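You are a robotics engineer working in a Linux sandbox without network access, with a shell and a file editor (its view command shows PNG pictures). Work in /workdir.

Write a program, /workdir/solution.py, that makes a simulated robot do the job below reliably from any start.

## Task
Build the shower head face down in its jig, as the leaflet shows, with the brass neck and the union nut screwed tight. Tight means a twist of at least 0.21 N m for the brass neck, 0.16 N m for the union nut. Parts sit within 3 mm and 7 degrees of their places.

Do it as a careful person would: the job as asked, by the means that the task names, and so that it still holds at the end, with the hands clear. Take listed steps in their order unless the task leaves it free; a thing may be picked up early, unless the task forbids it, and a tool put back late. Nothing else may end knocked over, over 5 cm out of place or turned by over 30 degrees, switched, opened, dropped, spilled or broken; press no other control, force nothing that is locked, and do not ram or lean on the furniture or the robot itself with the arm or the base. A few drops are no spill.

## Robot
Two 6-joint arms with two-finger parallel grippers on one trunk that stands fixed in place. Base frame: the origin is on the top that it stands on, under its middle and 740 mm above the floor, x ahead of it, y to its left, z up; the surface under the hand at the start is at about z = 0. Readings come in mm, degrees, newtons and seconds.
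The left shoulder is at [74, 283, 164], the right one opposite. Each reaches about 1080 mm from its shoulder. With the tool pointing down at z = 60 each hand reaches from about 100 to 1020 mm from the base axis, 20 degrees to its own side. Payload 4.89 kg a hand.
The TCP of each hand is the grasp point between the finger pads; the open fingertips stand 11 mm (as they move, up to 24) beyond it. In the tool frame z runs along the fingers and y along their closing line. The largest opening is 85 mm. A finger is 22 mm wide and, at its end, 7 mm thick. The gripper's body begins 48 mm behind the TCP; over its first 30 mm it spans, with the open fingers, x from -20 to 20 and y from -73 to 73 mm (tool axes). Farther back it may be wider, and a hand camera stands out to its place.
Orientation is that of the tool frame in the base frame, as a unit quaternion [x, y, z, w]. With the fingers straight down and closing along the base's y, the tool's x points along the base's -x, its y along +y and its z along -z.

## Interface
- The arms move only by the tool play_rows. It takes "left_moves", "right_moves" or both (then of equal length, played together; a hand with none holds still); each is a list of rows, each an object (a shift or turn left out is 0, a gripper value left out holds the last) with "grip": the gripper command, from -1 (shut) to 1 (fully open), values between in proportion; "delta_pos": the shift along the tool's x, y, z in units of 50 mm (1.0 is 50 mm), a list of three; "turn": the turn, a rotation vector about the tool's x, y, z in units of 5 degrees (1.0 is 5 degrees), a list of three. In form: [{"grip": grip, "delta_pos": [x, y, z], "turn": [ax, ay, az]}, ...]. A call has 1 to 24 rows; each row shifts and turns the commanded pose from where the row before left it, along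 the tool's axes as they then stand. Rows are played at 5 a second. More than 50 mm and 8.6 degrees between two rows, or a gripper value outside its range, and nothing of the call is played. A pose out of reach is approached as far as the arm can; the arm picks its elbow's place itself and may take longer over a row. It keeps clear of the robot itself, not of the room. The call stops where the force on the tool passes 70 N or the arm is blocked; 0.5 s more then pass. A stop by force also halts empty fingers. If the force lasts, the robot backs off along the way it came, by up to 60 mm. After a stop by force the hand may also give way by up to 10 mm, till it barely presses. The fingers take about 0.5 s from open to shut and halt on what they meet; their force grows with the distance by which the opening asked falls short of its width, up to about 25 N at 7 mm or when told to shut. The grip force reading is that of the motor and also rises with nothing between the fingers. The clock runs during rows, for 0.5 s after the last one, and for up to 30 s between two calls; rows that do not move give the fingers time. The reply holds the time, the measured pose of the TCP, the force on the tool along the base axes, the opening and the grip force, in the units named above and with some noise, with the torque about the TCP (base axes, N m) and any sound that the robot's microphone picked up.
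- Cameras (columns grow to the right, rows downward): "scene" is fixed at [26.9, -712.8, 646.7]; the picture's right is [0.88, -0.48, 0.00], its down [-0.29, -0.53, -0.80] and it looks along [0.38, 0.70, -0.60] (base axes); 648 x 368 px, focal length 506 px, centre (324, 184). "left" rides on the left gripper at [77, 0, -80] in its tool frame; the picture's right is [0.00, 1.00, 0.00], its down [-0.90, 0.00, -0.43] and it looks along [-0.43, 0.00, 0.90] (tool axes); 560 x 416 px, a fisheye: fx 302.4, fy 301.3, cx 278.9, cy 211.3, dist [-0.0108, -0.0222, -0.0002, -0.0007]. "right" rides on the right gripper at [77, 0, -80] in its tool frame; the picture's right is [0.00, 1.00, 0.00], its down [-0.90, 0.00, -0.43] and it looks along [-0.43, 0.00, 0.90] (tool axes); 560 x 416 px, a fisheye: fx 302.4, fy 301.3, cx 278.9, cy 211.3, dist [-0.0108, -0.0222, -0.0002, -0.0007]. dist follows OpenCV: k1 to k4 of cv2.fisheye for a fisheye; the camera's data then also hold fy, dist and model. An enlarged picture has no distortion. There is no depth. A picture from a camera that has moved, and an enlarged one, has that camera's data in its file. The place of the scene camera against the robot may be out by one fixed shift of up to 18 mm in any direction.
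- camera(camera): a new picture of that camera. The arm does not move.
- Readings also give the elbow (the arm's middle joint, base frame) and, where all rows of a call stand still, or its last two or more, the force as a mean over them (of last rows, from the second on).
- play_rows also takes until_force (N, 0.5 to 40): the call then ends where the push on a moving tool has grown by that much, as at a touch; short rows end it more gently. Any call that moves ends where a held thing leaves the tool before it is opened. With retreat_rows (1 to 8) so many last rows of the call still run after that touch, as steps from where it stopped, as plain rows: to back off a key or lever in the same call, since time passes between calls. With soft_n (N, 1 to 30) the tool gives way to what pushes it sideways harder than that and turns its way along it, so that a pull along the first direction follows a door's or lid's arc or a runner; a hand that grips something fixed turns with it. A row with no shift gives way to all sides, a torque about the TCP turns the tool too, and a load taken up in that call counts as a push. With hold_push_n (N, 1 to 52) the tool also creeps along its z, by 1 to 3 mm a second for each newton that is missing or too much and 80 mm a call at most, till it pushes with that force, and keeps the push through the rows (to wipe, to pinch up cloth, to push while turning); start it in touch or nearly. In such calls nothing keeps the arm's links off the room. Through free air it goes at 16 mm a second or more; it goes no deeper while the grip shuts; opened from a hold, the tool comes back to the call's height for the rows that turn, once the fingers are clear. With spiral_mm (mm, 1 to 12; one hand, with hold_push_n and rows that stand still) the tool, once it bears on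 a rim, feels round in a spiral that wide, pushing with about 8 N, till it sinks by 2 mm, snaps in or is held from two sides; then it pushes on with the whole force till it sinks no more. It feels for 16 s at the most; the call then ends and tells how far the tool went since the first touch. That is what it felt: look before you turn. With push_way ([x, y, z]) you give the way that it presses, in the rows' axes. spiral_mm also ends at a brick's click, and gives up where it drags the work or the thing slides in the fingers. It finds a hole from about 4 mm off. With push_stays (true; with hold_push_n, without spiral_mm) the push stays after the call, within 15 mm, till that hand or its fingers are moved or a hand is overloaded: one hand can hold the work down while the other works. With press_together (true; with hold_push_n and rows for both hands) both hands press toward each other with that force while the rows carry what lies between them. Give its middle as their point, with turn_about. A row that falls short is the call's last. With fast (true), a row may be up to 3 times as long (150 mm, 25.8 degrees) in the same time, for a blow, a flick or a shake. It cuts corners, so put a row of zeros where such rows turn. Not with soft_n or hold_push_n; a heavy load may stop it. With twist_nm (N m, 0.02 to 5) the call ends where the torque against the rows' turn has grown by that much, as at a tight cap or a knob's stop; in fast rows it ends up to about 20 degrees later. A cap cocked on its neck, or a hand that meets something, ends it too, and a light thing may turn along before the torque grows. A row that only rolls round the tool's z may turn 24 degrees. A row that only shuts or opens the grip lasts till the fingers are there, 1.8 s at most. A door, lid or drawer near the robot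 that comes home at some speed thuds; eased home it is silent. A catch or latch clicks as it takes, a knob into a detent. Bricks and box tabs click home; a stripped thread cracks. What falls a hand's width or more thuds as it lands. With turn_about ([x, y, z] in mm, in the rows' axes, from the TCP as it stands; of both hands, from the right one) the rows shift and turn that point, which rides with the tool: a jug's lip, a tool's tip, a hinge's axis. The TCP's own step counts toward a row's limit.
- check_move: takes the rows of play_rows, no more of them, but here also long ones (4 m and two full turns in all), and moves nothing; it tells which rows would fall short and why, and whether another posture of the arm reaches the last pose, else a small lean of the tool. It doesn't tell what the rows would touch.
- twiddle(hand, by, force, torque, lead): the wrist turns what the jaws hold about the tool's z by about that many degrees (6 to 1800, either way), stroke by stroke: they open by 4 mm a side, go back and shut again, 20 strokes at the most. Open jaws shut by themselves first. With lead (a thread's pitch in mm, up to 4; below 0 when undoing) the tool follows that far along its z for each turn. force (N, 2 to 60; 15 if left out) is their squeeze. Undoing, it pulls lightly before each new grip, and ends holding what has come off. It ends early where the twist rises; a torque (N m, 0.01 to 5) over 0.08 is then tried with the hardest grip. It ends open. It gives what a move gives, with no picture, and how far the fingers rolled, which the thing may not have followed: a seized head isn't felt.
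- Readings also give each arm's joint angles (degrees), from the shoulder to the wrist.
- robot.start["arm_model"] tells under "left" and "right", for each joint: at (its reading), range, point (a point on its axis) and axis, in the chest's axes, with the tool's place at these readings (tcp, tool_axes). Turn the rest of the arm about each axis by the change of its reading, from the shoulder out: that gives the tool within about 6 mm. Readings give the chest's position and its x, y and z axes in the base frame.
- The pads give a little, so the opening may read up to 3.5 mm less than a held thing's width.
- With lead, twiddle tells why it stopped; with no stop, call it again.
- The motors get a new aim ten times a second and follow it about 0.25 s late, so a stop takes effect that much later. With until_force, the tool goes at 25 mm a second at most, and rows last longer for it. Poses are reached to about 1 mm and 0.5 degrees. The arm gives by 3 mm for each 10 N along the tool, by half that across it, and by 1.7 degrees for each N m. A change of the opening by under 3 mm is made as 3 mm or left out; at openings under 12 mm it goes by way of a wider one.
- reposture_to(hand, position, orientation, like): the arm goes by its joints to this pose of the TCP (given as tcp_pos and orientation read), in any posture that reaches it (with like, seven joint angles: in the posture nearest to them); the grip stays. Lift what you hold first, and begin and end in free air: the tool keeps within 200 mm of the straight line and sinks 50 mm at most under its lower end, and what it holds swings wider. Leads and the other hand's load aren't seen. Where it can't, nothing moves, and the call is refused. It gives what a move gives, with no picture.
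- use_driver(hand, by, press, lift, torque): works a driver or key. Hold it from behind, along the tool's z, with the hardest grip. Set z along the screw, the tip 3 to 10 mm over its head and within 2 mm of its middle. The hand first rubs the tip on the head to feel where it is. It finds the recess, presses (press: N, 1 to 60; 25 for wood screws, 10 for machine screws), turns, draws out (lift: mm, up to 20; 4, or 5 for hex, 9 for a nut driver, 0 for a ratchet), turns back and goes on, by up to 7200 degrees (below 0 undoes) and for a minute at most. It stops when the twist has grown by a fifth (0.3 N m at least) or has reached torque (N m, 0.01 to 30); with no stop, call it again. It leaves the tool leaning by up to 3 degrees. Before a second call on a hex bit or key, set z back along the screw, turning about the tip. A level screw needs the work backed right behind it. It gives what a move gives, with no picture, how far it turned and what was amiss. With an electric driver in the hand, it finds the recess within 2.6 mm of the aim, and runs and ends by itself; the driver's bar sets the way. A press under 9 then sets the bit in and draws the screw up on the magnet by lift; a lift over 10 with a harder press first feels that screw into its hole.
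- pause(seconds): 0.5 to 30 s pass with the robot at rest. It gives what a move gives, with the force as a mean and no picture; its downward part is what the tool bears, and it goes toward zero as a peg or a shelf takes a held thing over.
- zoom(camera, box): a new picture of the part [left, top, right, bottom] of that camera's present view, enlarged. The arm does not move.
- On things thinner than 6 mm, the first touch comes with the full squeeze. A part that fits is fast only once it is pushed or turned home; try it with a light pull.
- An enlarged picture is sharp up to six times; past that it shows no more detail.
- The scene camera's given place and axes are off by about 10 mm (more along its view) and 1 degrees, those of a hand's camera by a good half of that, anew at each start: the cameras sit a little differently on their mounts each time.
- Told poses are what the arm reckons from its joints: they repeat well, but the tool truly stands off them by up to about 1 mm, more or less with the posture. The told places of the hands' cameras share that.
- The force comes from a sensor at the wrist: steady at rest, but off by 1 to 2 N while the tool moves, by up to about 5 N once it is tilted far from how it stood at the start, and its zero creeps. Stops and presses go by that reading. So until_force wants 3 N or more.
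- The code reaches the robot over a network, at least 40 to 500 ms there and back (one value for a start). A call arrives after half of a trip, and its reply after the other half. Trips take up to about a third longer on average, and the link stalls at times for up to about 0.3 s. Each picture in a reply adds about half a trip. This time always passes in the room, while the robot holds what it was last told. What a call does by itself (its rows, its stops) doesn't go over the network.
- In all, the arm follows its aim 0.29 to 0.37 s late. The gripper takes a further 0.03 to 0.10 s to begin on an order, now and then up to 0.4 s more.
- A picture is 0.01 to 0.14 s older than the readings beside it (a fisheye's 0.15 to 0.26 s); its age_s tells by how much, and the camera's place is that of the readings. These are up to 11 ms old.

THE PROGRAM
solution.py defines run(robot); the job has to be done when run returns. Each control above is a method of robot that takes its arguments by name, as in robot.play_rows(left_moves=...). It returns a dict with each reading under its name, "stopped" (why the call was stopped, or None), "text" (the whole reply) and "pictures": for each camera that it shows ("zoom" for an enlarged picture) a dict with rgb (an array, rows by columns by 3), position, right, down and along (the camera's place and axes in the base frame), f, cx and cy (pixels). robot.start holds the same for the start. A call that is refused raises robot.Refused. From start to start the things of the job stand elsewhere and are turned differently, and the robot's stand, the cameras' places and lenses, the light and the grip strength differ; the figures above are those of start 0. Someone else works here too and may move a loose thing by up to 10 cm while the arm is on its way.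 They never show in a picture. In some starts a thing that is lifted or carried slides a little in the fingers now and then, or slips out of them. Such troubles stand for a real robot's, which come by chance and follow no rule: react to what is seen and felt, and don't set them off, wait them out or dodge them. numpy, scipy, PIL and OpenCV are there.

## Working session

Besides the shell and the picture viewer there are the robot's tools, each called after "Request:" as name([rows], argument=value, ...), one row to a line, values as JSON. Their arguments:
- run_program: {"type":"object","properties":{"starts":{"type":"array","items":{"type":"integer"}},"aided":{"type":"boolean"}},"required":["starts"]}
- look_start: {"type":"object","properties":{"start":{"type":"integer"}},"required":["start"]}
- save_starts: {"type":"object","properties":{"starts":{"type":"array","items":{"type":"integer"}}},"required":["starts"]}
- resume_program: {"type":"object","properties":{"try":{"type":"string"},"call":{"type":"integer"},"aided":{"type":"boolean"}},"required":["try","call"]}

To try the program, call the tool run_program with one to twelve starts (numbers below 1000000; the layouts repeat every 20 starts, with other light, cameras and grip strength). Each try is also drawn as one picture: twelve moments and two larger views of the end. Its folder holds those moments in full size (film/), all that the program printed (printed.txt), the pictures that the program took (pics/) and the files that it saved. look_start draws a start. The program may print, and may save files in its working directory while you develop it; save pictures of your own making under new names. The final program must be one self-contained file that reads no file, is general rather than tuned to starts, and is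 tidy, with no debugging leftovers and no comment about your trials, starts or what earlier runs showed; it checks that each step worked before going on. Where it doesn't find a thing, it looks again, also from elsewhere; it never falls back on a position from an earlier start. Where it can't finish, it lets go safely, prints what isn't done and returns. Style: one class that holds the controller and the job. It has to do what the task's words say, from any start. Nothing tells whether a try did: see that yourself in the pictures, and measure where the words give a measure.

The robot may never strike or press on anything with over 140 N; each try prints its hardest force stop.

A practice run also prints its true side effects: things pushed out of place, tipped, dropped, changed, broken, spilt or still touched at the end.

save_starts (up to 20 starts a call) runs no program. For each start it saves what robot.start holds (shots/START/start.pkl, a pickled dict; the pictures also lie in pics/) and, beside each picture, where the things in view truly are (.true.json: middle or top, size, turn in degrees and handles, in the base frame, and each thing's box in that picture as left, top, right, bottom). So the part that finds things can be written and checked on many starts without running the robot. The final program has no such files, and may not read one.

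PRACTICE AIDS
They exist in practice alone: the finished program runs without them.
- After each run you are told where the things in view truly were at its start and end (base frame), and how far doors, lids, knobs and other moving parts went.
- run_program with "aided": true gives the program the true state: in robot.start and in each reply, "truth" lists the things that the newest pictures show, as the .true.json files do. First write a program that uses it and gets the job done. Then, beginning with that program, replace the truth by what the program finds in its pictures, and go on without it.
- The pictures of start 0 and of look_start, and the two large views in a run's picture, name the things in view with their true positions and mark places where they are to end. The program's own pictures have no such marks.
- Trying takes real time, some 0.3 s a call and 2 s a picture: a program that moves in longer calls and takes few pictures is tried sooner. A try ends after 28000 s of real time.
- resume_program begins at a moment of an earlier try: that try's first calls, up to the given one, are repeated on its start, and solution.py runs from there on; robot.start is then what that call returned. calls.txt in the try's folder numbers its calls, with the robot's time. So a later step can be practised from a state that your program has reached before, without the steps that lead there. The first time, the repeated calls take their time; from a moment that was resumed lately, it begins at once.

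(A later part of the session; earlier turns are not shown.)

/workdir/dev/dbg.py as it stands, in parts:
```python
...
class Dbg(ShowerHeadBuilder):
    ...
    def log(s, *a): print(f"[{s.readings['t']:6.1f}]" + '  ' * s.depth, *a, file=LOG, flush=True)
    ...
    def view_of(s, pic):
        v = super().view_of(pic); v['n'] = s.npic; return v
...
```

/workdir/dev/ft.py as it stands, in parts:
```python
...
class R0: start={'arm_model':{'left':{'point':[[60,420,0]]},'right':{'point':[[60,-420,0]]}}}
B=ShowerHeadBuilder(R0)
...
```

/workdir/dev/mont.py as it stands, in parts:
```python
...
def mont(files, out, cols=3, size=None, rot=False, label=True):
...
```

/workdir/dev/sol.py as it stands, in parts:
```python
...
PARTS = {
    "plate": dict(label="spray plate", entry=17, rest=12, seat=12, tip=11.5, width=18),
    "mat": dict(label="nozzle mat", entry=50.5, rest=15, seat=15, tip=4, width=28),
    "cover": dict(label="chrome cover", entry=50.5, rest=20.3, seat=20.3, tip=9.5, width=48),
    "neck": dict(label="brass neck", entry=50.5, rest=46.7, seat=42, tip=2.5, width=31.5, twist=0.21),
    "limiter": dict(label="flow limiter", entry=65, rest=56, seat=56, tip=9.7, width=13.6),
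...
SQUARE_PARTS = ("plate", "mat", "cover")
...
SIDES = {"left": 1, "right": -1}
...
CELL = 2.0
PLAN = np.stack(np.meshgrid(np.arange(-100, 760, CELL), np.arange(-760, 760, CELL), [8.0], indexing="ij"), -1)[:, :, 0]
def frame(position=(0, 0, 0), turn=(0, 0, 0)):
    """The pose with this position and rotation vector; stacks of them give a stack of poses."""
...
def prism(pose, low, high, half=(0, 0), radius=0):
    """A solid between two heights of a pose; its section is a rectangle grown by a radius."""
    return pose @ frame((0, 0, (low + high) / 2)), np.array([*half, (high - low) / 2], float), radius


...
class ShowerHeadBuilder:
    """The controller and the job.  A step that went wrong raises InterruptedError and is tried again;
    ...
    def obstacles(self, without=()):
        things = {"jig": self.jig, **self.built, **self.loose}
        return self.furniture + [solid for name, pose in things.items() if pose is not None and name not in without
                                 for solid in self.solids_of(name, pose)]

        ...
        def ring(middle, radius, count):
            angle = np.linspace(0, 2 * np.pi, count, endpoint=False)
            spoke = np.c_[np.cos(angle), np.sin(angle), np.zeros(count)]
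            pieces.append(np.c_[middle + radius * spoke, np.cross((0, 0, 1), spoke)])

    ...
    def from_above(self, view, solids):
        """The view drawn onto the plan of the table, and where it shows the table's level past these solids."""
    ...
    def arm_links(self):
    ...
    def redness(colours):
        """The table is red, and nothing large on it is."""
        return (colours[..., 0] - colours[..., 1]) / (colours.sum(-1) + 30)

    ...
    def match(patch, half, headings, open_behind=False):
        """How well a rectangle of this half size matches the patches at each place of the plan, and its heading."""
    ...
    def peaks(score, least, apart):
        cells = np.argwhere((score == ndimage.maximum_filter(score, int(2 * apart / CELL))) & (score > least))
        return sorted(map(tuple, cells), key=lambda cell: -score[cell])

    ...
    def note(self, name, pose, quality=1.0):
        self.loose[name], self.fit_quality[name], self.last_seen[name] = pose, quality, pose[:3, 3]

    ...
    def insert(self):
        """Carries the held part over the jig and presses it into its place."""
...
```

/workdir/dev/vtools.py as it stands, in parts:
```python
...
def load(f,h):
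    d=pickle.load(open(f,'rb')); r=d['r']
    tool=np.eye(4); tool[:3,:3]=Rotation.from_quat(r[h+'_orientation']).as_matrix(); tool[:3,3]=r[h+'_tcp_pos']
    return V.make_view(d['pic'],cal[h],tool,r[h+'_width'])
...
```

```bash
cd /workdir; cat dev/dbg.py; cat dev/lg.sh; cat dev/ft.py; cat dev/m2.py; cat dev/mont.py
```

```text
# ======== development logging (not part of the final program)
import pickle, time, traceback
np.set_printoptions(suppress=True, precision=1, linewidth=220)
def P6(p): return f"{p[:3,3]} h{heading_of(p):.1f} t{tilt_of(p):.1f}"
class Dbg(ShowerHeadBuilder):
    depth = 0; npic = 0; ncall = 0; states = {}; fits = []; truth = {}; quiet = False
    def log(s, *a): print(f"[{s.readings['t']:6.1f}]" + '  ' * s.depth, *a, file=LOG, flush=True)
    def call(s, control, **kw):
        r = super().call(control, **kw); s.ncall += 1
        for t in r.get('truth') or []: s.truth[t['name']] = t
        if control in ('camera', 'zoom'): s.npic += 1
        heard = [l for l in r['text'].split('\n') if 'heard' in l]
        if control == 'check_move':
            if 'every row is in reach' not in r['text']: s.log('CHECK', r['text'][:200].replace('\n', ' '))
        elif control in ('play_rows', 'twiddle') and (r.get('stopped') or heard or len(kw) > 1):
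            o = {k: v for k, v in kw.items() if 'moves' not in k and k != 'hand'}
            part = P6(s.tool() @ s.held[1]) if s.held else f'tcp{s.tool()[:3,3]}'
            s.log(control, o, part, 'F', s.reading('contact_force'), 'M', s.reading('moment'), 'w', s.reading('width'), (r.get('stopped') or '')[:110], *heard)
        return r
    def view_of(s, pic):
        v = super().view_of(pic); v['n'] = s.npic; return v
    def locate(s, name, views, expected, spans, spread, others=(), axes=None):
        t0 = time.time()
        p, q = super().locate(name, views, expected, spans, spread, others, axes)
        s.fits.append(dict(name=name, views=[{k: v for k, v in w.items() if isinstance(k, str) and k not in ('rgb', 'smooth')} for w in views], expected=expected, spans=spans, spread=spread, others=list(others), axes=axes, pose=p, q=q, quiet=s.quiet))
        if not s.quiet:
            t = s.truth.get(PARTS[name]['label']) if name in PARTS else None
            s.log(f"fit#{len(s.fits)-1} {name} q{q:.2f}", P6(p), 'd', p[:3, 3] - expected[:3, 3], f"TRUE {t['centre']} z{t['foot_top_z']} y{t['yaw']} t{t['tilt']}" if t else '')
        return p, q
    def identify(s, *a, **k):
        n = len(s.fits); s.quiet = True
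        try: super().identify(*a, **k)
        finally: s.quiet = False
        best = {}
        for i, f in enumerate(s.fits[n:]):
            if f['q'] > best.get(f['name'], (-1,))[0]: best[f['name']] = (f['q'], n + i)
        rank = sorted(best.items(), key=lambda kv: -kv[1][0])
        if rank: s.log(f"id#{rank[0][1][1]}", P6(s.fits[rank[0][1][1]]['pose']), ' '.join(f"{k}:{v[0]:.2f}" for k, v in rank))
    def snapshot(s):
        import copy
        st = {k: v for k, v in s.__dict__.items() if k not in ('robot', 'sections', 'readings', 'lenses', 'depth', 'quiet')}
        st['lenses'] = {h: {k: (v[..., :1].astype(np.uint8) if k == 'rgb' else v) for k, v in l.items() if isinstance(k, str) and k != 'smooth'} for h, l in s.lenses.items()}
        st['readings'] = {k: v for k, v in s.readings.items() if k != 'pictures'}
        s.states[s.ncall] = copy.deepcopy(st); pickle.dump(s.states, open('states.pkl', 'wb')); s.log('state', s.ncall)
    def advance(s, name):
        s.snapshot(); return super().advance(name)
RESUME = None
def _wrap(n, show):
    def f(s, *a, **k):
        s.log(n, s.hand, *[x for x in a if isinstance(x, str)]); s.depth += 1
        try:
            r = getattr(super(Dbg, s), n)(*a, **k)
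            if show: s.log('->', show(s, r))
            return r
        except InterruptedError as e:
            if not hasattr(e, 'seen'): e.seen = 1; s.log('!!', e)
            raise
        finally: s.depth -= 1
    setattr(Dbg, n, f)
_loose = lambda s, r: ' '.join(f"{n}({p[0,3]:.0f},{p[1,3]:.0f} t{tilt_of(p):.0f} q{s.fit_quality[n]:.2f})" for n, p in s.loose.items())
_held = lambda s, r: f"w{s.reading('width')} held {as_step(hand_pose((0,0,0)) @ s.held[1])} lean{lean_of(s.tool()):.0f} head{heading_of(s.tool()):.0f}"
for _n, _show in dict(find_furniture=lambda s, r: P6(s.jig) + ' ' + ' '.join(str(f[0][:2, 3]) for f in s.furniture[-4:]), calibrate=lambda s, r: f"{as_step(s.mounts[s.hand])} {P6(s.jig)}", survey=_loose, search=_loose, scan=None,
                      take=_held, set_down=None, insert=None, inspect=None, screw=None, measure_twist=lambda s, r: f"{r:.3f}", recover=None).items(): _wrap(_n, _show)
def run(robot):
    global LOG
    LOG = open('log.txt', 'w')
    t0 = time.time()
    if RESUME:
        b = Dbg.__new__(Dbg); b.__dict__.update(pickle.load(open(f'/workdir/runs/{RESUME[0]}/states.pkl', 'rb'))[RESUME[1]]); b.robot = robot; b.sections = {}; b.npic = 0
    else: b = Dbg(robot)
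    try: MAIN(b)
    except Exception: traceback.print_exc(file=LOG); LOG.flush(); raise
    finally:
        pickle.dump(b.fits, open('fits.pkl', 'wb')); b.log('end', f'real {time.time()-t0:.0f}s cpu {time.process_time():.0f}s pics {b.npic}')
def MAIN(b): b.run()
#!/bin/sh
# lg.sh RUN FROM TO : compact log
awk -v a="${2:-0}" -v b="${3:-99999}" '{t=substr($0,2,6)+0; if (t>=a && t<=b) print}' /workdir/runs/$1/log.txt | grep -v "jig q0.[6-9]\|until_force.: 4} tcp.*w [0-9.]* *$" | sed "s/play_rows //; s/stopped in row [0-9]* ([a-z]* hand): the force on the tool changed.*/TOUCH/; s/'//g; s/  */ /g" | cut -c1-${4:-170}
import sys, pickle, glob, cv2, json, os
sys.path.insert(0,'/workdir/dev')
from sol import *
from mont import mont
np.set_printoptions(suppress=True, precision=1, linewidth=200)
class R0: start={'arm_model':{'left':{'point':[[60,420,0]]},'right':{'point':[[60,-420,0]]}}}
B=ShowerHeadBuilder(R0)
def pics(run): return [f for f in sorted(glob.glob(f'/workdir/runs/{run}/pics/*.png'),key=lambda f:int(os.path.basename(f).split('_')[0])) if not os.path.basename(f).startswith('000')]
def fits(run): return pickle.load(open(f'/workdir/runs/{run}/fits.pkl','rb'))
def views(run,f):
    P=pics(run); return [dict(v,rgb=cv2.imread(P[v['n']-1])[...,::-1].astype(np.float32)) for v in f['views']]
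def overlay(view,name,pose,others=(),r=16):
    im=view['rgb'].astype(np.uint8)[...,::-1].copy()
    P,T=B.outline(name,pose,view,others)
    if len(P):
        px,n=B.normals(view,pose,P,T); off,st=B.find_edges(view,px,n,2)
        for p,o,s in zip(px,off,st): cv2.circle(im,tuple(np.int32(p*16)),r,(0,255,0) if s>.5 and abs(o)<1 else (255,0,255),-1,cv2.LINE_AA,4)
    return im
if __name__=='__main__':
    ims=[]; run=None
    for a in sys.argv[3:]:
        if 'start' in a: run=a; F=fits(run); continue
        f=F[int(a.rstrip('r'))]
        for v in views(run,f):
            im=v['rgb'].astype(np.uint8)[...,::-1].copy() if a.endswith('r') else overlay(v,f['name'],f['pose'],f['others'])
            cv2.putText(im,f"{a} {f['name']} {f['q']:.2f}",(4,22),0,.8,(0,255,255),2); ims.append(im)
    mont(ims,'/workdir/tmp/m.png',int(sys.argv[1]),int(sys.argv[2]))
def whole(f,mount=np.eye(4),width=85):
    j=json.load(open(f[:-4]+'.json')); j=j.get('camera',j)
    axes=np.column_stack([j[k] for k in('right','down','along')]); told=frame(j['position'],Rotation.from_matrix(axes).as_rotvec(degrees=True))
    c=np.eye(4); c[:3,:3]=Rotation.from_matrix(np.array([[0,1,0],[-.903,0,-.4295],[-.4295,0,.903]]).T).as_matrix(); c[:3,3]=(76.6,0,-79.6)
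    return dict(rgb=cv2.imread(f)[...,::-1].astype(np.float32),told=told,pose=told@mount,focal=np.array([j['f'],j.get('fy',j['f'])]),dist=j.get('dist'),centre=np.array([j['cx'],j['cy']]),tool=told@inv(c),width=width)
def MAIN(b):
    b.find_furniture()
    for hand in ('right','left'): b.use(hand); b.calibrate()
    b.survey(PARTS); data=[]
    for name in ('neck','limiter','ball','nut','strainer'):
        try:
            b.take(name)
            here=b.tool()[:3,3]; sp=b.spheres(b.reading('width')+16); opts=[]
            for h in range(0,360,30):
                t=hand_pose((0,0,0),h,68); mid=apply(t@b.held[1],(0,0,10))
                t=frame((*(here-mid)[:2],3-b.lowest(t,sp)))@t
                opts.append((b.cost_of([t,raised(t,45)],sp,b.obstacles())+np.random.rand()*5,t))
            t=b.travel_to_best(opts,hover=30); b.feel_to(t); b.let_go()
        except InterruptedError as e: b.recover()
        b.grip(85); b.go_above(here,200,range(0,360,30)); b.picture(); c=np.array(b.truth[PARTS[name]['label']]['centre'])
        b.note(name,frame((*c[:2],0)))
        for z,hs in ((200,(0,30,-30)),(80,(60,30,90)),(80,(-60,-30,-90))):
            try: b.go_above(c,z,hs)
            except InterruptedError: continue
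            v=b.zoom(c+np.mgrid[-1:2:2,-1:2:2,-1:2:2].reshape(3,-1).T*28); data.append((name,v,b.truth[PARTS[name]['label']]))
        b.log(b.truth[PARTS[name]['label']])
    for hand in ('right','left'):
        b.use(hand); b.go_to_survey_view(*SURVEY_VIEWS[0]); b.picture()
        for name in ('neck','limiter','ball','nut','strainer'):
            c=np.array(b.truth[PARTS[name]['label']]['centre'])
            v=b.zoom(c+np.mgrid[-1:2:2,-1:2:2,-1:2:2].reshape(3,-1).T*28); data.append((name,v,b.truth[PARTS[name]['label']]))
    for n,v,t in data: v['rgb']=v['rgb'].astype(np.uint8)
    pickle.dump(data,open('data.pkl','wb'))
    b.snapshot()
import sys, cv2, numpy as np, os
def mont(files, out, cols=3, size=None, rot=False, label=True):
    ims=[]
    for f in files:
        im = cv2.imread(f) if isinstance(f,str) else f.copy()
        if rot: im = im[::-1, ::-1].copy()
        if size: 
            k=size/max(im.shape[:2]); im=cv2.resize(im,None,fx=k,fy=k,interpolation=cv2.INTER_AREA if k<1 else cv2.INTER_CUBIC)
        if label and isinstance(f,str): cv2.putText(im,os.path.basename(f)[:-4],(4,16),0,0.5,(0,255,255),1)
        ims.append(im)
    H=max(i.shape[0] for i in ims); W=max(i.shape[1] for i in ims)
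    rows=(len(ims)+cols-1)//cols
    M=np.zeros((H*rows,W*cols,3),np.uint8)
    for k,im in enumerate(ims):
        M[k//cols*H:k//cols*H+im.shape[0], k%cols*W:k%cols*W+im.shape[1]]=im
    cv2.imwrite(out,M)
if __name__=='__main__':
    mont(sys.argv[4:], sys.argv[1], int(sys.argv[2]), int(sys.argv[3]) or None)
```

```bash
cd /workdir; dev/lg.sh 022_start3 0 330 150 | head -90; ls runs/022_start3 runs/022_start3/pics | head -20
```

```text
[ 0.0] find_furniture right
[ 38.4] -> [330. 6. 0.] h-0.0 t0.0 [708. 14.] [1768. 0.] [ 0. -1688.] [ 0. 1710.]
[ 38.4] calibrate right
[ 60.3] -> [-2.4 0.2 8.6 -0. -0.5 -0.1] [330.6 1.2 0. ] h0.2 t0.0
[ 68.8] calibrate left
[ 89.7] -> [ 1.1 -2.3 2. 0.5 -0.3 -0.1] [329.6 0.9 0. ] h0.1 t0.0
[ 89.7] survey left
[ 98.2] scan left
[ 98.2] id#9 [ 423. -156.6 -0.3] h67.5 t0.2 mat:0.85 plate:0.51 cover:0.34
[ 98.2] id#11 [406.6 165.5 0.6] h83.8 t0.2 plate:0.71 cover:0.47 mat:0.44
[ 98.2] id#14 [406.6 165.5 0.7] h83.8 t0.2 plate:0.72 mat:0.44 cover:0.39
[ 98.2] id#17 [406.6 165.5 0.6] h83.8 t0.1 plate:0.73 cover:0.46 mat:0.45
[ 98.2] id#20 [ 339.2 -315.4 -0. ] h-0.0 t0.0 neck:0.65 nut:0.34 limiter:0.29 strainer:0.27 ball:0.27
[ 98.2] id#28 [ 316.9 -132.9 -1.3] h0.0 t0.2 nut:0.72 strainer:0.26 ball:0.24 limiter:0.24 neck:0.19
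[ 98.2] id#32 [148.9 356.1 0. ] h-0.0 t0.0 ball:0.15 nut:0.15 strainer:0.13 limiter:0.13 neck:0.12
[ 98.2] id#37 [278.7 112. -0.4] h-0.0 t0.1 ball:0.63 strainer:0.33 neck:0.27 limiter:0.27 nut:0.24
[ 98.2] id#43 [ 743.4 -631. 0. ] h-0.0 t0.0 nut:0.12 ball:0.09 neck:0.08 strainer:0.04 limiter:0.04
[ 98.2] id#46 [ 90.4 331.3 -0. ] h-0.0 t0.0 limiter:0.12 nut:0.11 ball:0.10 strainer:0.10 neck:0.09
[ 98.2] id#53 [ 89.5 275.9 0. ] h0.0 t0.0 nut:0.06 neck:0.05 limiter:0.05 ball:0.05 strainer:0.04
[ 112.7] scan left
[ 112.7] id#57 [178.3 122.7 -1.4] h16.2 t0.2 cover:0.78 mat:0.20 plate:0.19
[ 112.7] id#62 [142.1 270.4 0. ] h0.0 t0.0 strainer:0.07 limiter:0.07 nut:0.06 ball:0.06 neck:0.06
[ 112.7] id#64 [ 232.7 -178.4 -0. ] h0.0 t0.0 limiter:0.70 strainer:0.52 neck:0.25 ball:0.20 nut:0.18
[ 112.7] id#71 [138. 180.6 -0. ] h0.0 t0.0 nut:0.09 limiter:0.09 strainer:0.08 ball:0.07 neck:0.06
[ 112.7] id#76 [144.4 358.9 -0. ] h0.0 t0.0 nut:0.06 strainer:0.06 neck:0.05 ball:0.05 limiter:0.04
[ 112.7] id#78 [79. 14.8 0. ] h0.0 t0.0 neck:0.13 nut:0.10 ball:0.09 limiter:0.07 strainer:0.05
[ 112.7] id#86 [100.8 689.5 -0.1] h-0.0 t0.0 nut:0.22 neck:0.17 ball:0.13 strainer:0.11 limiter:0.11
[ 112.7] id#92 [729.4 235.1 0. ] h0.0 t0.0 strainer:0.08 limiter:0.08 ball:0.07 nut:0.07 neck:0.06
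[ 123.2] scan left
[ 123.2] id#96 [94.1 14. -0. ] h0.0 t0.0 nut:0.09 ball:0.07 strainer:0.07 neck:0.07 limiter:0.06
[ 123.2] id#101 [-82.2 15.9 0. ] h-0.0 t0.0 nut:0.12 ball:0.05 limiter:0.04 strainer:0.04 neck:0.04
[ 123.2] id#105 [137.8 361. 0. ] h0.0 t0.0 ball:0.09 strainer:0.08 limiter:0.08 nut:0.08 neck:0.07
[ 123.2] id#111 [-74.8 233.9 -0. ] h-0.0 t0.0 nut:0.08 neck:0.07 ball:0.05 strainer:0.05 limiter:0.05
[ 123.2] id#114 [ 46.1 337.3 0. ] h0.0 t0.0 limiter:0.11 ball:0.10 strainer:0.10 nut:0.10 neck:0.09
[ 123.2] id#121 [ 79. 679.5 -0. ] h-0.0 t0.0 nut:0.15 neck:0.10 ball:0.09 limiter:0.07 strainer:0.06
[ 123.2] id#126 [ -52.2 -112.9 -0. ] h0.0 t0.0 nut:0.08 limiter:0.08 neck:0.08 strainer:0.08 ball:0.06
[ 133.6] scan left
[ 133.6] id#131 [144.6 376.4 -0. ] h-0.0 t0.0 nut:0.08 strainer:0.06 neck:0.06 ball:0.06 limiter:0.05
[ 133.6] id#137 [63.9 -4. -0. ] h-0.0 t0.0 strainer:0.20 limiter:0.19 neck:0.18 ball:0.14 nut:0.14
[ 133.6] id#139 [-60. 64.2 -0. ] h-0.0 t0.0 limiter:0.11 nut:0.09 neck:0.09 ball:0.09 strainer:0.08
[ 133.6] id#146 [157.8 282.2 -0. ] h-0.0 t0.0 nut:0.07 strainer:0.06 neck:0.06 ball:0.06 limiter:0.06
[ 133.6] id#152 [-37.4 682.9 0. ] h-0.0 t0.0 strainer:0.12 nut:0.11 limiter:0.11 ball:0.09 neck:0.08
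[ 133.6] id#156 [-25.5 537.2 -0. ] h-0.0 t0.0 nut:0.07 neck:0.07 ball:0.07 strainer:0.06 limiter:0.06
[ 133.6] id#159 [ 331.3 -115.3 0.1] h0.0 t0.0 limiter:0.24 strainer:0.24 ball:0.23 nut:0.21 neck:0.21
[ 144.7] scan right
[ 144.7] id#166 [135.3 346.1 -0. ] h-0.0 t0.0 nut:0.19 neck:0.18 ball:0.17 limiter:0.17 strainer:0.14
[ 144.7] id#171 [152.1 260.3 -0. ] h-0.0 t0.0 nut:0.15 strainer:0.12 neck:0.11 ball:0.11 limiter:0.09
[ 144.7] id#175 [ 94.9 -331.1 0. ] h-0.0 t0.0 ball:0.12 limiter:0.12 nut:0.11 strainer:0.10 neck:0.09
[ 144.7] id#181 [ 615.3 -645.8 -0. ] h-0.0 t0.0 nut:0.09 limiter:0.08 ball:0.08 strainer:0.07 neck:0.06
[ 144.7] id#186 [141.3 65.6 -0. ] h0.0 t0.0 nut:0.06 limiter:0.05 strainer:0.05 ball:0.05 neck:0.05
[ 144.7] id#192 [ 140.9 -450.6 -0. ] h0.0 t0.0 strainer:0.25 nut:0.19 neck:0.18 ball:0.18 limiter:0.16
[ 144.7] id#196 [257.3 111.8 0. ] h-0.0 t0.0 nut:0.10 limiter:0.10 ball:0.09 strainer:0.08 neck:0.07
[ 154.9] scan right
[ 154.9] id#199 [233.5 134.2 0. ] h0.0 t0.0 limiter:0.18 strainer:0.15 ball:0.14 nut:0.11 neck:0.10
[ 154.9] id#207 [ 733.4 -207.6 0. ] h0.0 t0.0 strainer:0.10 nut:0.10 limiter:0.09 ball:0.08 neck:0.08
[ 154.9] id#209 [355.1 105.9 0. ] h0.0 t0.0 limiter:0.19 strainer:0.13 nut:0.12 neck:0.11 ball:0.09
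[ 154.9] id#215 [240.1 63.9 0. ] h0.0 t0.0 ball:0.20 nut:0.16 neck:0.12 limiter:0.08 strainer:0.07
[ 154.9] id#222 [353.7 201.9 -0. ] h0.0 t0.0 strainer:0.17 limiter:0.12 neck:0.10 nut:0.09 ball:0.08
[ 154.9] id#225 [ 746.1 -504.6 -0. ] h0.0 t0.0 ball:0.09 neck:0.08 nut:0.08 strainer:0.04 limiter:0.04
[ 154.9] id#230 [143.3 61.3 0. ] h-0.0 t0.0 ball:0.11 limiter:0.10 nut:0.10 strainer:0.09 neck:0.08
[ 164.2] scan right
[ 164.2] id#236 [-53.7 -46.3 0. ] h0.0 t0.0 nut:0.10 strainer:0.08 limiter:0.06 ball:0.05 neck:0.04
[ 164.2] id#240 [124.2 323.2 0. ] h-0.0 t0.0 ball:0.16 nut:0.15 strainer:0.10 limiter:0.10 neck:0.10
[ 164.2] id#246 [ -74.9 -220.4 0. ] h-0.0 t0.0 nut:0.11 strainer:0.10 limiter:0.09 ball:0.08 neck:0.08
[ 164.2] id#250 [-47.7 346.3 0. ] h-0.0 t0.0 ball:0.20 neck:0.19 strainer:0.15 limiter:0.15 nut:0.13
[ 164.2] id#256 [141.6 255.8 -0. ] h0.0 t0.0 nut:0.13 ball:0.11 strainer:0.11 limiter:0.11 neck:0.11
[ 164.2] id#260 [-45.4 109.7 -0. ] h0.0 t0.0 ball:0.11 strainer:0.10 neck:0.09 nut:0.08 limiter:0.08
[ 164.2] id#263 [ 114. -359.5 -0. ] h0.0 t0.0 neck:0.12 ball:0.11 nut:0.09 limiter:0.07 strainer:0.06
[ 174.4] scan right
[ 174.4] id#271 [-47. -43.4 -0. ] h-0.0 t0.0 nut:0.13 neck:0.12 ball:0.12 limiter:0.10 strainer:0.09
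[ 174.4] id#274 [236.8 122.4 0. ] h0.0 t0.0 limiter:0.17 strainer:0.13 ball:0.12 neck:0.10 nut:0.10
[ 174.4] id#280 [ 115.2 -480.5 0. ] h-0.0 t0.0 ball:0.12 nut:0.10 limiter:0.09 neck:0.09 strainer:0.08
[ 174.4] id#286 [ 67.1 -333.8 0. ] h-0.0 t0.0 nut:0.10 limiter:0.10 strainer:0.10 ball:0.07 neck:0.07
[ 174.4] id#289 [-50. 164.3 -0. ] h-0.0 t0.0 limiter:0.26 ball:0.23 neck:0.21 nut:0.20 strainer:0.19
[ 174.4] id#295 [ 126.1 -374.4 0. ] h-0.0 t0.0 ball:0.11 nut:0.08 limiter:0.07 strainer:0.07 neck:0.07
[ 174.4] id#298 [208.2 217.2 0. ] h-0.0 t0.0 neck:0.09 strainer:0.08 nut:0.07 ball:0.07 limiter:0.05
[ 174.4] -> mat(423,-157 t0 q0.85) plate(407,165 t0 q0.73) neck(339,-315 t0 q0.65) nut(317,-133 t0 q0.72) ball(279,112 t0 q0.63) cover(178,123 t0 q0.7
[ 174.4] take right neck
[ 188.5] fit#303 neck q0.85 [ 339.1 -317.3 0.6] h0.0 t0.0 d [-0.1 -1.9 0.6] TRUE [339.0, -318.0, 12.0] z[0.0, 23.0] y153.0 t0
[ 195.8] fit#304 neck q0.89 [ 339.1 -316.6 20.5] h0.0 t0.1 d [ 0.1 0.7 -0.2] TRUE [339.0, -317.0, 32.0] z[20.0, 43.0] y153.0 t0
[ 195.8] -> w32.0 held [ -0.2 0.5 -25.8 -0.1 0. 0.2] lean0 head-0
[ 204.0] {until_force: 4} [ 330.3 -317.8 16.6] h0.0 t67.8 F [-1.8, 1.8, 0.1] M [-0.14, -0.25, 0.05] w 32.0 
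[ 226.0] {name: brass neck, centre: [341.0, -318.0, 21.0], size: [32.0, 32.0, 23.0], yaw: 127.0, tilt: 68, foot_top_z: [-4.0, 45.0]}
[ 226.0] take right limiter
[ 232.0] fit#305 limiter q0.80 [ 232.7 -180.1 0.1] h0.0 t0.2 d [-0. -1.6 0.1] TRUE [232.0, -181.0, 9.0] z[0.0, 17.0] y87.0 t0
[ 239.3] fit#306 limiter q0.74 [ 231.7 -179.4 20. ] h0.0 t0.4 d [-0.4 0.6 -0.2] TRUE [232.0, -181.0, 9.0] z[0.0, 17.0] y87.0 t0
[ 239.3] -> w13.6 held [ 0.2 0.7 -35.1 0.4 0.2 -29.5] lean-0 head30
[ 243.4] {} [ 182.3 -237.6 54.7] h-30.4 t25.1 F [-0.6, 1.0, 0.6] M [-0.12, -0.11, -0.03] w 0.0 stopped in row 13 (right hand): the held thing left the
[ 243.4] recover right
[ 262.7] {name: flow limiter, centre: [232.0, -181.0, 9.0], size: [14.0, 14.0, 17.0], yaw: 87.0, tilt: 0, foot_top_z: [0.0, 17.0]}
runs/022_start3:
calls.txt
film
film.png
fits.pkl
log.txt
pics
printed.txt
solution.py

runs/022_start3/pics:
000_left.json
000_left.png
000_right.json
000_right.png
000_scene.json
000_scene.png
012_left.json
012_left.png
016_left.json
```

```bash
cd /workdir; ls runs/022_start3/pics | grep -v zoom | grep png | head -30; ls runs/018_start3; python3 - <<'E'
import pickle,json
d=pickle.load(open('/workdir/runs/018_start3/left0.pkl','rb'))
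print(type(d), d.keys() if isinstance(d,dict) else len(d))
print(open('/workdir/runs/018_start3/truth.json').read()[:600])
E
cat dev/s2.py | head -60; cat dev/m1.py | head -30
```

```text
000_left.png
000_right.png
000_scene.png
012_left.png
016_left.png
022_right.png
026_right.png
067_left.png
083_left.png
096_left.png
107_left.png
118_right.png
129_right.png
140_right.png
151_right.png
180_right.png
209_right.png
242_left.png
276_right.png
calls.txt
film
film.png
left0.pkl
left0.png
left1.pkl
left1.png
left2.pkl
left2.png
left3.pkl
left3.png
pics
printed.txt
right0.pkl
right0.png
right1.pkl
right1.png
right2.pkl
right2.png
right3.pkl
right3.png
solution.py
truth.json
<class 'dict'> dict_keys(['pic', 'r'])
{"spray plate": {"name": "spray plate", "centre": [407.0, 164.0, 19.0], "size": [100.0, 100.0, 38.0], "yaw": -6.0, "tilt": 0, "foot_top_z": [0.0, 39.0]}, "nozzle mat": {"name": "nozzle mat", "centre": [423.0, -158.0, 7.0], "size": [91.0, 91.0, 14.0], "yaw": -113.0, "tilt": 0, "foot_top_z": [0.0, 14.0]}, "chrome cover": {"name": "chrome cover", "centre": [179.0, 123.0, 11.0], "size": [100.0, 100.0, 22.0], "yaw": 16.0, "tilt": 0, "foot_top_z": [0.0, 22.0]}, "flow limiter": {"name": "flow limiter", "centre": [232.0, -181.0, 9.0], "size": [14.0, 14.0, 17.0], "yaw": 87.0, "tilt": 0, "foot_top_z": [
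from vtools import *
import vtools, json, warnings
warnings.simplefilter('ignore')
vtools.cal['left']=vtools.cal['right']=np.eye(4)
exec(open('dev/s1.py').read().split('outs=[]')[0].split('np.eye(4)')[1])
outs=[]
from scipy import ndimage
def disc(r): return cv2.getStructuringElement(cv2.MORPH_ELLIPSE,(r//2*2+1,)*2)
for s in (1,2,3,4,5,7,9,12,14,17):
    F=[];C=[]
    for h in('left','right'):
        for i in range(4):
            v=load(f'runs/018_start{s}/{h}{i}.pkl',h)
            px=V.project(v,G)
            ok=(px>2).all(-1)&(px<(557,413)).all(-1)&(np.linalg.norm(px-v['centre'],axis=-1)<290)&~hand_hides(v,G)
            im=cv2.GaussianBlur(v['rgb'],(0,0),.8)
            red=(im[...,0]-im[...,1])/(im.sum(-1)+30)
            F.append(np.where(ok,sample(red,px),np.nan))
            pl=sample(im,px)
            med=cv2.medianBlur(pl.astype(np.uint8),31).astype(np.float32)
            d=np.linalg.norm(np.log(pl+20)-np.log(med+20),axis=-1)
            d=cv2.GaussianBlur(np.clip(d-.12,0,.3)/.3,(0,0),3.5)
            C.append(np.where(ndimage.minimum_filter(ok,9),d,np.nan))
    F=np.array(F); C=np.array(C)
    mx=np.nan_to_num(np.nanmax(F,0)); med=np.nan_to_num(np.nanmedian(C,0))
    big=cv2.morphologyEx(np.uint8(mx<.5*np.percentile(mx,75)),cv2.MORPH_CLOSE,disc(3))
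    big=cv2.dilate(cv2.morphologyEx(big,cv2.MORPH_OPEN,disc(21)),disc(15))
    med=cv2.GaussianBlur(med,(0,0),1.5)
    pk=np.argwhere((med==ndimage.maximum_filter(med,13))&(med>.1)&(big==0))
    pk=sorted(pk,key=lambda k:-med[k[0],k[1]])
    tr=json.load(open(f'runs/018_start{s}/truth.json'))
    line=[]
    for k in pk:
        p=G[k[0],k[1],:2]; n=min(tr,key=lambda n:np.linalg.norm(tr[n]['centre'][:2]-p)); d=np.linalg.norm(tr[n]['centre'][:2]-p)
        line.append(f'{n.split()[-1]}:{med[k[0],k[1]]:.2f}/{d:.0f}' if d<22 else f'{med[k[0],k[1]]:.2f}')
    print(s,len(pk),' '.join(line))
    o=np.dstack([big*120,np.clip(med*350,0,255),np.clip(med*350,0,255)])[::-1,::-1].astype(np.uint8)
    outs.append(o)
mont(outs,'tmp/m.png',4,480)
def MAIN(b):
    b.hand='right'; b.call('pause',seconds=.5)
    def tr(n='brass neck'):
        b.zoomed=b.call('zoom',camera='right',box=[230,200,330,300]); t=b.truth[n]; return t['yaw'],t['foot_top_z'],b.truth.get('spray plate',{}).get('yaw')
    b.log('idle',b.reading('moment'),tr())
    b.grip(0); b.play([{}]*3); b.log('shut',b.reading('moment'),b.reading('width'),b.reading('contact_force'))
    for sign,n in ((1,36),(-1,50)):
        for k in range(n):
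            b.play([{"turn":[0,0,.2*sign]},{},{}])
            b.log(f'{heading_of(b.tool()):.1f}',b.reading('moment')[2],b.reading('width'),b.reading('contact_force'),tr() if k%6==5 else '')
```

```bash
cd /workdir; python3 - <<'E'
import pickle,json
d=pickle.load(open('/workdir/runs/018_start3/left0.pkl','rb'))
print(d['pic'].keys(), [k for k in d['r']])
t=json.load(open('/workdir/runs/018_start3/truth.json'))
for k,v in t.items(): print(k,v)
E
sed -n 1,40p runs/018_start3/solution.py | grep -n "400\|420" ; tail -25 runs/018_start3/solution.py
```

```text
dict_keys(['position', 'right', 'down', 'along', 'f', 'cx', 'cy', 'fy', 'dist', 'model', 'age_s', 'rgb']) ['stopped', 'text', 't', 'left_tcp_pos', 'left_orientation', 'left_contact_force', 'left_moment', 'left_width', 'left_grip_force', 'left_joint angles', 'left_elbow', 'right_tcp_pos', 'right_orientation', 'right_contact_force', 'right_moment', 'right_width', 'right_grip_force', 'right_joint angles', 'right_elbow', 'chest position', 'chest axes', 'truth', 'arm_model', "left joints allow a turn about the tool's z of", "right joints allow a turn about the tool's z of", 'taken']
spray plate {'name': 'spray plate', 'centre': [407.0, 164.0, 19.0], 'size': [100.0, 100.0, 38.0], 'yaw': -6.0, 'tilt': 0, 'foot_top_z': [0.0, 39.0]}
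nozzle mat {'name': 'nozzle mat', 'centre': [423.0, -158.0, 7.0], 'size': [91.0, 91.0, 14.0], 'yaw': -113.0, 'tilt': 0, 'foot_top_z': [0.0, 14.0]}
chrome cover {'name': 'chrome cover', 'centre': [179.0, 123.0, 11.0], 'size': [100.0, 100.0, 22.0], 'yaw': 16.0, 'tilt': 0, 'foot_top_z': [0.0, 22.0]}
flow limiter {'name': 'flow limiter', 'centre': [232.0, -181.0, 9.0], 'size': [14.0, 14.0, 17.0], 'yaw': 87.0, 'tilt': 0, 'foot_top_z': [0.0, 17.0]}
swivel ball {'name': 'swivel ball', 'centre': [279.0, 111.0, 17.0], 'size': [25.0, 25.0, 33.0], 'yaw': -159.0, 'tilt': 0, 'foot_top_z': [0.0, 33.0]}
inlet strainer {'name': 'inlet strainer', 'centre': [457.0, -264.0, 10.0], 'size': [20.0, 20.0, 20.0], 'yaw': 77.0, 'tilt': 0, 'foot_top_z': [0.0, 20.0]}
brass neck {'name': 'brass neck', 'centre': [339.0, -318.0, 12.0], 'size': [32.0, 32.0, 23.0], 'yaw': 153.0, 'tilt': 0, 'foot_top_z': [0.0, 23.0]}
union nut {'name': 'union nut', 'centre': [317.0, -134.0, 13.0], 'size': [38.0, 38.0, 25.0], 'yaw': 25.0, 'tilt': 0, 'foot_top_z': [0.0, 25.0]}
shower head leaflet {'name': 'shower head leaflet', 'centre': [658.0, 11.0, 133.0], 'size': [420.0, 193.0, 265.0], 'yaw': -90.0, 'tilt': 0, 'foot_top_z': [0.0, 265.0]}
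            err=twist(inverse(want)@s.tool(h)@held); print('      err',err)
            if dz<3 and np.hypot(*err[:2])<.35: break
            bias-=err*[.8,.8,0,0,0,.5]
        return held
    def down(s,h,n,held,mm,force):
        s.mv(h,s.cmd[h][0]-[0,0,mm],step=2,until_force=4,tag='touch'); print('      part at',twist(s.tool(h)@held))
        if force: s.push(h,force); print('      part at',twist(s.tool(h)@held))
        s.inhand(h,n,held); s.tr(FULL[n])
    def leave(s,h,n,held,w):
        p=s.tool(h)@held; sq='square' in SHAPES[n]
        s.grip(h,w+16); s.mv(h,s.cmd[h][0]+[0,0,45])
        s.look(h,n,p,[2,2,4,0,0,2*sq],[5,5,10,3,3,5 if sq else .01]); s.tr(FULL[n])
    def park(s,h):
        s.mv(h,list(s.cmd[h][0][:2])+[200]); s.mv(h,[400,320 if h=='left' else -320,200],DOWN)
def run(robot):
    b = C(robot); b.show=lambda *a:None
    for h in ('left','right'):
        b.mv(h, list(b.cmd[h][0][:2])+[340])
    for h,s in (('left',1),('right',-1)): b.mv(h,[380,400*s,340],DOWN)
    for h,s in (('left',1),('right',-1)):
        for i,(x,y,pitch) in enumerate([(420,340,12),(400,60,12),(260,150,20),(380,400,35)]):
            b.mv(h,[x,y*s,340],ry(pitch)@DOWN)
            if np.linalg.norm(b.pose(h)[0]-[x,y*s,340])>3: print('short',h,i)
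            b.cam(h,f'{h}{i}')
    json.dump(b.truth,open('truth.json','w'))
```

```bash
cd /workdir; cat > dev/sp.py <<'E'
import sys; sys.path.insert(0,'/workdir/dev')
from ft import *
def setup(s,h,i,known=('plate','mat','cover')):
    d=pickle.load(open(f'/workdir/runs/018_start{s}/{h}{i}.pkl','rb')); tr=json.load(open(f'/workdir/runs/018_start{s}/truth.json'))
    b=ShowerHeadBuilder(R0); b.readings=d['r']; b.hand=h; v=b.view_of(d['pic'])
    return b,v,tr
def furniture(s):
    b=None; reddest=np.full(PLAN.shape[:2],-np.inf)
    for h in SIDES:
        for i in (0,1):
            b,v,tr=setup(s,h,i); c,seen=b.from_above(v,b.furniture+b.arm_links()); reddest=np.where(seen,np.maximum(reddest,b.redness(c)),reddest)
    table = reddest > 0.5 * np.percentile(reddest[reddest > -1], 75)
    patch, found = ~table & (reddest > -1), []
    for half, headings, behind in (((68, 75), range(-90, 90, 5), False), ((20, 210), np.arange(-30, 31, 1.5), True)):
        score, heading = b.match(patch, half, headings, behind)
        cell = np.unravel_index(score.argmax(), score.shape)
        found.append(frame((*PLAN[cell][:2], 0), (0, 0, heading[cell])))
    jig,leaflet=found
    f=b.furniture+[prism(leaflet @ frame((-23, 0, 0), (0, 36, 0)) @ frame((60, 0, 0)), 0, 335, (60, 216))]
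    labels, _ = ndimage.label(ndimage.minimum_filter(table, 11))
    top = PLAN[labels == np.bincount(labels[labels > 0]).argmax()]
    for x, y in ((top[:, 0].max() + 1010, 0), (0, top[:, 1].min() - 1010), (0, top[:, 1].max() + 1010)):
        f.append(prism(frame((x, y, 0)), 0, 280, (1000, 1000)))
    return jig,f
if __name__=='__main__':
    D=[]
    for s in (1,2,3,4,5,7,9,12,14,17):
        jig,f=furniture(s)
        for h in SIDES:
            for i in range(4):
                b,v,tr=setup(s,h,i); b.jig=jig; b.furniture=f
                for n in SQUARE_PARTS:
                    t=tr[PARTS[n]['label']]; b.note(n,frame((*t['centre'][:2],0),(0,0,t['yaw'])))
                c,seen=b.from_above(v,b.obstacles()+b.arm_links())
                D.append((s,h,i,c.astype(np.uint8),seen,{n:np.array(tr[p['label']]['centre'][:2]) for n,p in PARTS.items() if n not in SQUARE_PARTS}))
    pickle.dump(D,open('/workdir/tmp/plan.pkl','wb'))
E
time python3 dev/sp.py
cat > tmp/a.py <<'E'
import sys; sys.path.insert(0,'/workdir/dev')
from ft import *
D=pickle.load(open('/workdir/tmp/plan.pkl','rb'))
ims=[]
for s,h,i,c,seen,tr in D:
    if s==3 and i<2 or s==7 and i==1:
        im=(c*np.where(seen,1,.35)[...,None]).astype(np.uint8)[::-1,::-1,::-1].copy(); ims.append(im)
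mont(ims,'/workdir/tmp/m.png',2,760)
E
python3 tmp/a.py
```

```text
real	0m22.829s
user	0m20.481s
sys	0m1.774s
```

View /workdir/tmp/m.png

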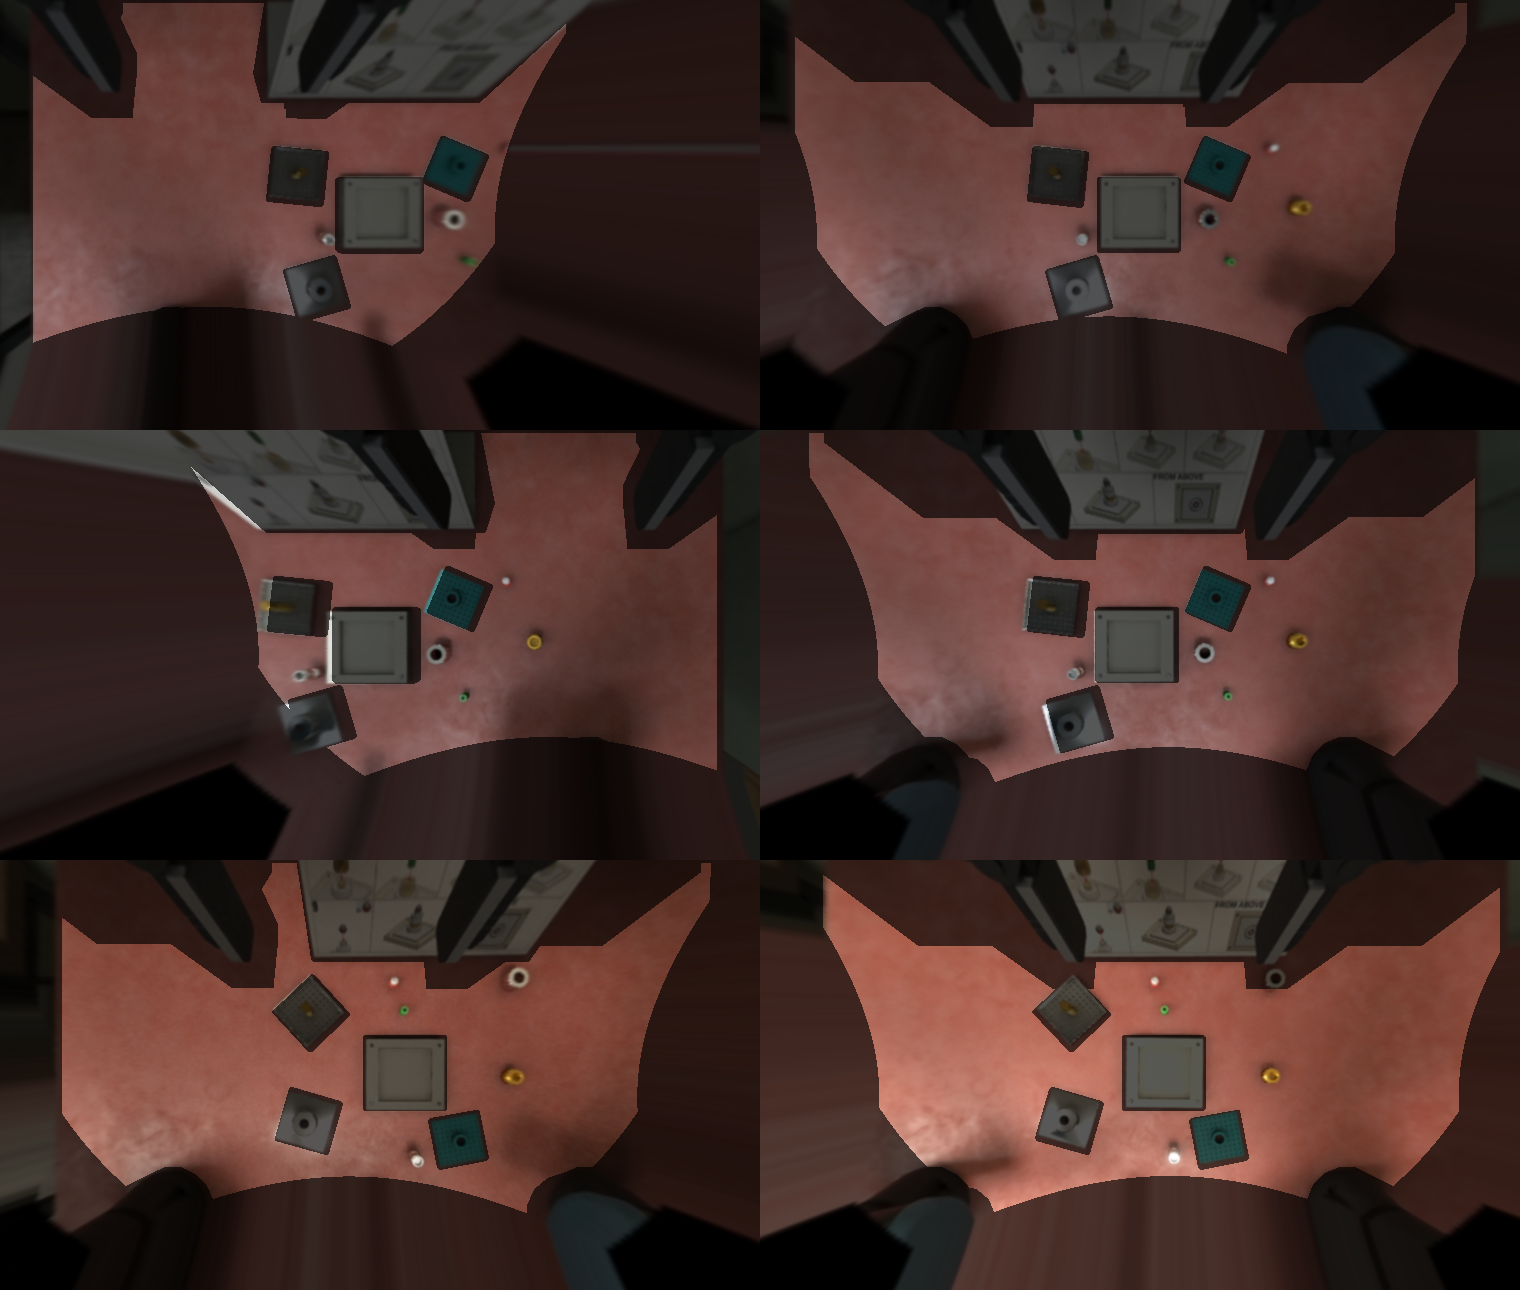

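```bash
cd /workdir; cat > tmp/a.py <<'E'
import sys; sys.path.insert(0,'/workdir/dev')
from ft import *
D=pickle.load(open('/workdir/tmp/plan.pkl','rb'))
def old(colours,seen):
    patch = seen & (B.redness(colours) < 0.5 * np.percentile(B.redness(colours)[seen], 75))
    seen = seen & ~ndimage.maximum_filter(ndimage.minimum_filter(patch, 25), 35)
    colours=colours.copy(); colours[~seen] = np.median(colours[seen], axis=0)
    contrast = norm(np.log(colours + 20) - np.log(cv2.medianBlur(np.uint8(colours), 31) + 20.0), axis=-1)
    return cv2.GaussianBlur(np.clip(contrast / 0.3 - 0.4, 0, 1) * seen, (0, 0), 4.0)
def new(colours,seen,p=2,sg=3.5,k=.3,o=.4):
    red=B.redness(colours); table=seen&(red>0.5*np.percentile(red[seen],75))
    nearest=ndimage.distance_transform_edt(~ndimage.minimum_filter(table,7),return_distances=False,return_indices=True)
    ground=cv2.medianBlur(np.uint8(colours[tuple(nearest)]),31)
    odd=np.clip(norm(np.log((colours+20)/(ground+20.0)),axis=-1)/k-o,0,1)
    r=np.hypot(*np.mgrid[-22:23,-22:23])*CELL; ring=(r>28)&(r<44)
    round_=cv2.filter2D(np.float32(table*(1-odd)),-1,ring/ring.sum(),borderType=cv2.BORDER_CONSTANT)
    return cv2.GaussianBlur(odd*seen,(0,0),sg)*round_**p
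for nm,f in dict(old=old,new1=lambda c,s:new(c,s,1),new2=lambda c,s:new(c,s,2),new3=lambda c,s:new(c,s,1,3,.4,.4)).items():
    T={n:[] for n in D[0][5]}; F=[]; ranks=[]
    for s,h,i,c,seen,tr in D:
        sc=f(c.astype(np.float32),seen); pk=B.peaks(sc,.03,20)
        nf=0; got=set()
        for cell in pk:
            n=min(tr,key=lambda n:norm(tr[n]-PLAN[cell][:2])); d=norm(tr[n]-PLAN[cell][:2])
            if d<24:
                if n not in got: T[n].append((sc[cell],nf,d)); got.add(n)
            elif d>40: F.append(sc[cell]); nf+=1
        for n in tr:
            cell=tuple(((tr[n]-PLAN[0,0,:2])/CELL).round().astype(int))
            if n not in got and ndimage.minimum_filter(seen,9)[cell]: T[n].append((0,99,0))
    F=np.array(F); print(nm,'false/view >.1,.15,.2,.3,.4:',[round((F>t).sum()/len(D),1) for t in (.1,.15,.2,.3,.4)])
    for n,t in T.items():
        t=np.array(t); print('   ',n,len(t),'score*100',np.percentile(t[:,0],[0,5,20,50])*100,'false before',np.percentile(t[:,1],[50,80,95,100]),'d',np.percentile(t[:,2],[50,90,100]))
E
python3 tmp/a.py
```

```text
old false/view >.1,.15,.2,.3,.4: [np.float64(22.0), np.float64(18.7), np.float64(16.2), np.float64(12.4), np.float64(9.6)]
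    neck 62 score*100 [13.3 89.2 92.8 94.2] false before [ 0.  0.  1. 23.] d [ 6.8 15.5 23.3]
    limiter 65 score*100 [ 4.4 48.9 57.2 62.3] false before [ 4.   7.2  8.8 32. ] d [ 7.8 13.5 18.4]
    ball 66 score*100 [ 0.  13.7 64.6 72.6] false before [ 2.  4. 77. 99.] d [ 9.8 19.6 22.5]
    nut 56 score*100 [44.9 49.2 84.2 91. ] false before [0.  1.  4.2 9. ] d [12.2 19.9 22.7]
    strainer 61 score*100 [10.7 31.1 51.1 57.6] false before [ 5.  9. 15. 18.] d [ 8.9 16.6 21. ]
new1 false/view >.1,.15,.2,.3,.4: [np.float64(9.5), np.float64(6.9), np.float64(5.2), np.float64(2.5), np.float64(0.8)]
    neck 61 score*100 [37.2 78.7 92.2 96.2] false before [0. 0. 0. 1.] d [ 6.3 15.6 22.1]
    limiter 65 score*100 [ 3.5 38.1 46.9 67.1] false before [ 0.   1.   1.8 20. ] d [ 7.8 13.6 16.5]
    ball 66 score*100 [ 0.   8.5 54.  67.9] false before [ 0.  1.  7. 99.] d [10.2 18.3 22.5]
    nut 57 score*100 [ 0.  18.6 60.6 83.2] false before [ 0.   0.8  4.  99. ] d [11.3 18.9 22.6]
    strainer 60 score*100 [12.3 20.2 52.4 62.3] false before [ 0.   1.   4.1 12. ] d [ 8.  16.6 22.2]
new2 false/view >.1,.15,.2,.3,.4: [np.float64(6.4), np.float64(3.2), np.float64(1.6), np.float64(0.7), np.float64(0.6)]
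    neck 61 score*100 [ 0.  66.5 89.2 95.5] false before [ 0.  0.  0. 99.] d [ 6.  13.4 19.8]
    limiter 64 score*100 [ 5.5 23.1 32.5 65.7] false before [ 0.   1.   1.8 11. ] d [ 8.4 13.8 19. ]
    ball 65 score*100 [ 0.   5.6 48.8 63.8] false before [ 0.   1.   9.8 99. ] d [10. 21. 23.]
    nut 56 score*100 [ 0.  15.4 49.2 75.7] false before [ 0.   1.   2.5 99. ] d [11.2 19.7 23.3]
    strainer 60 score*100 [ 6.7 12.4 47.6 61.4] false before [ 0.   1.   5.1 12. ] d [ 8.2 17.7 22.2]
new3 false/view >.1,.15,.2,.3,.4: [np.float64(7.4), np.float64(5.4), np.float64(3.7), np.float64(1.7), np.float64(0.7)]
    neck 61 score*100 [ 0.  72.2 83.8 87.8] false before [ 0.  0.  0. 99.] d [ 6.3 16.4 23.3]
    limiter 64 score*100 [ 9.7 39.2 48.2 68.2] false before [0. 0. 1. 5.] d [ 8.5 14.1 17.5]
    ball 66 score*100 [ 0.  13.7 45.3 59.7] false before [ 0.  0.  5. 99.] d [11.9 19.2 23. ]
    nut 57 score*100 [ 0.   6.7 52.4 80.8] false before [ 0.   0.  26.2 99. ] d [11.2 18.3 22.6]
    strainer 60 score*100 [10.6 19.4 55.4 62.8] false before [0.  0.  2.1 8. ] d [ 8.  16.3 22.2]
```

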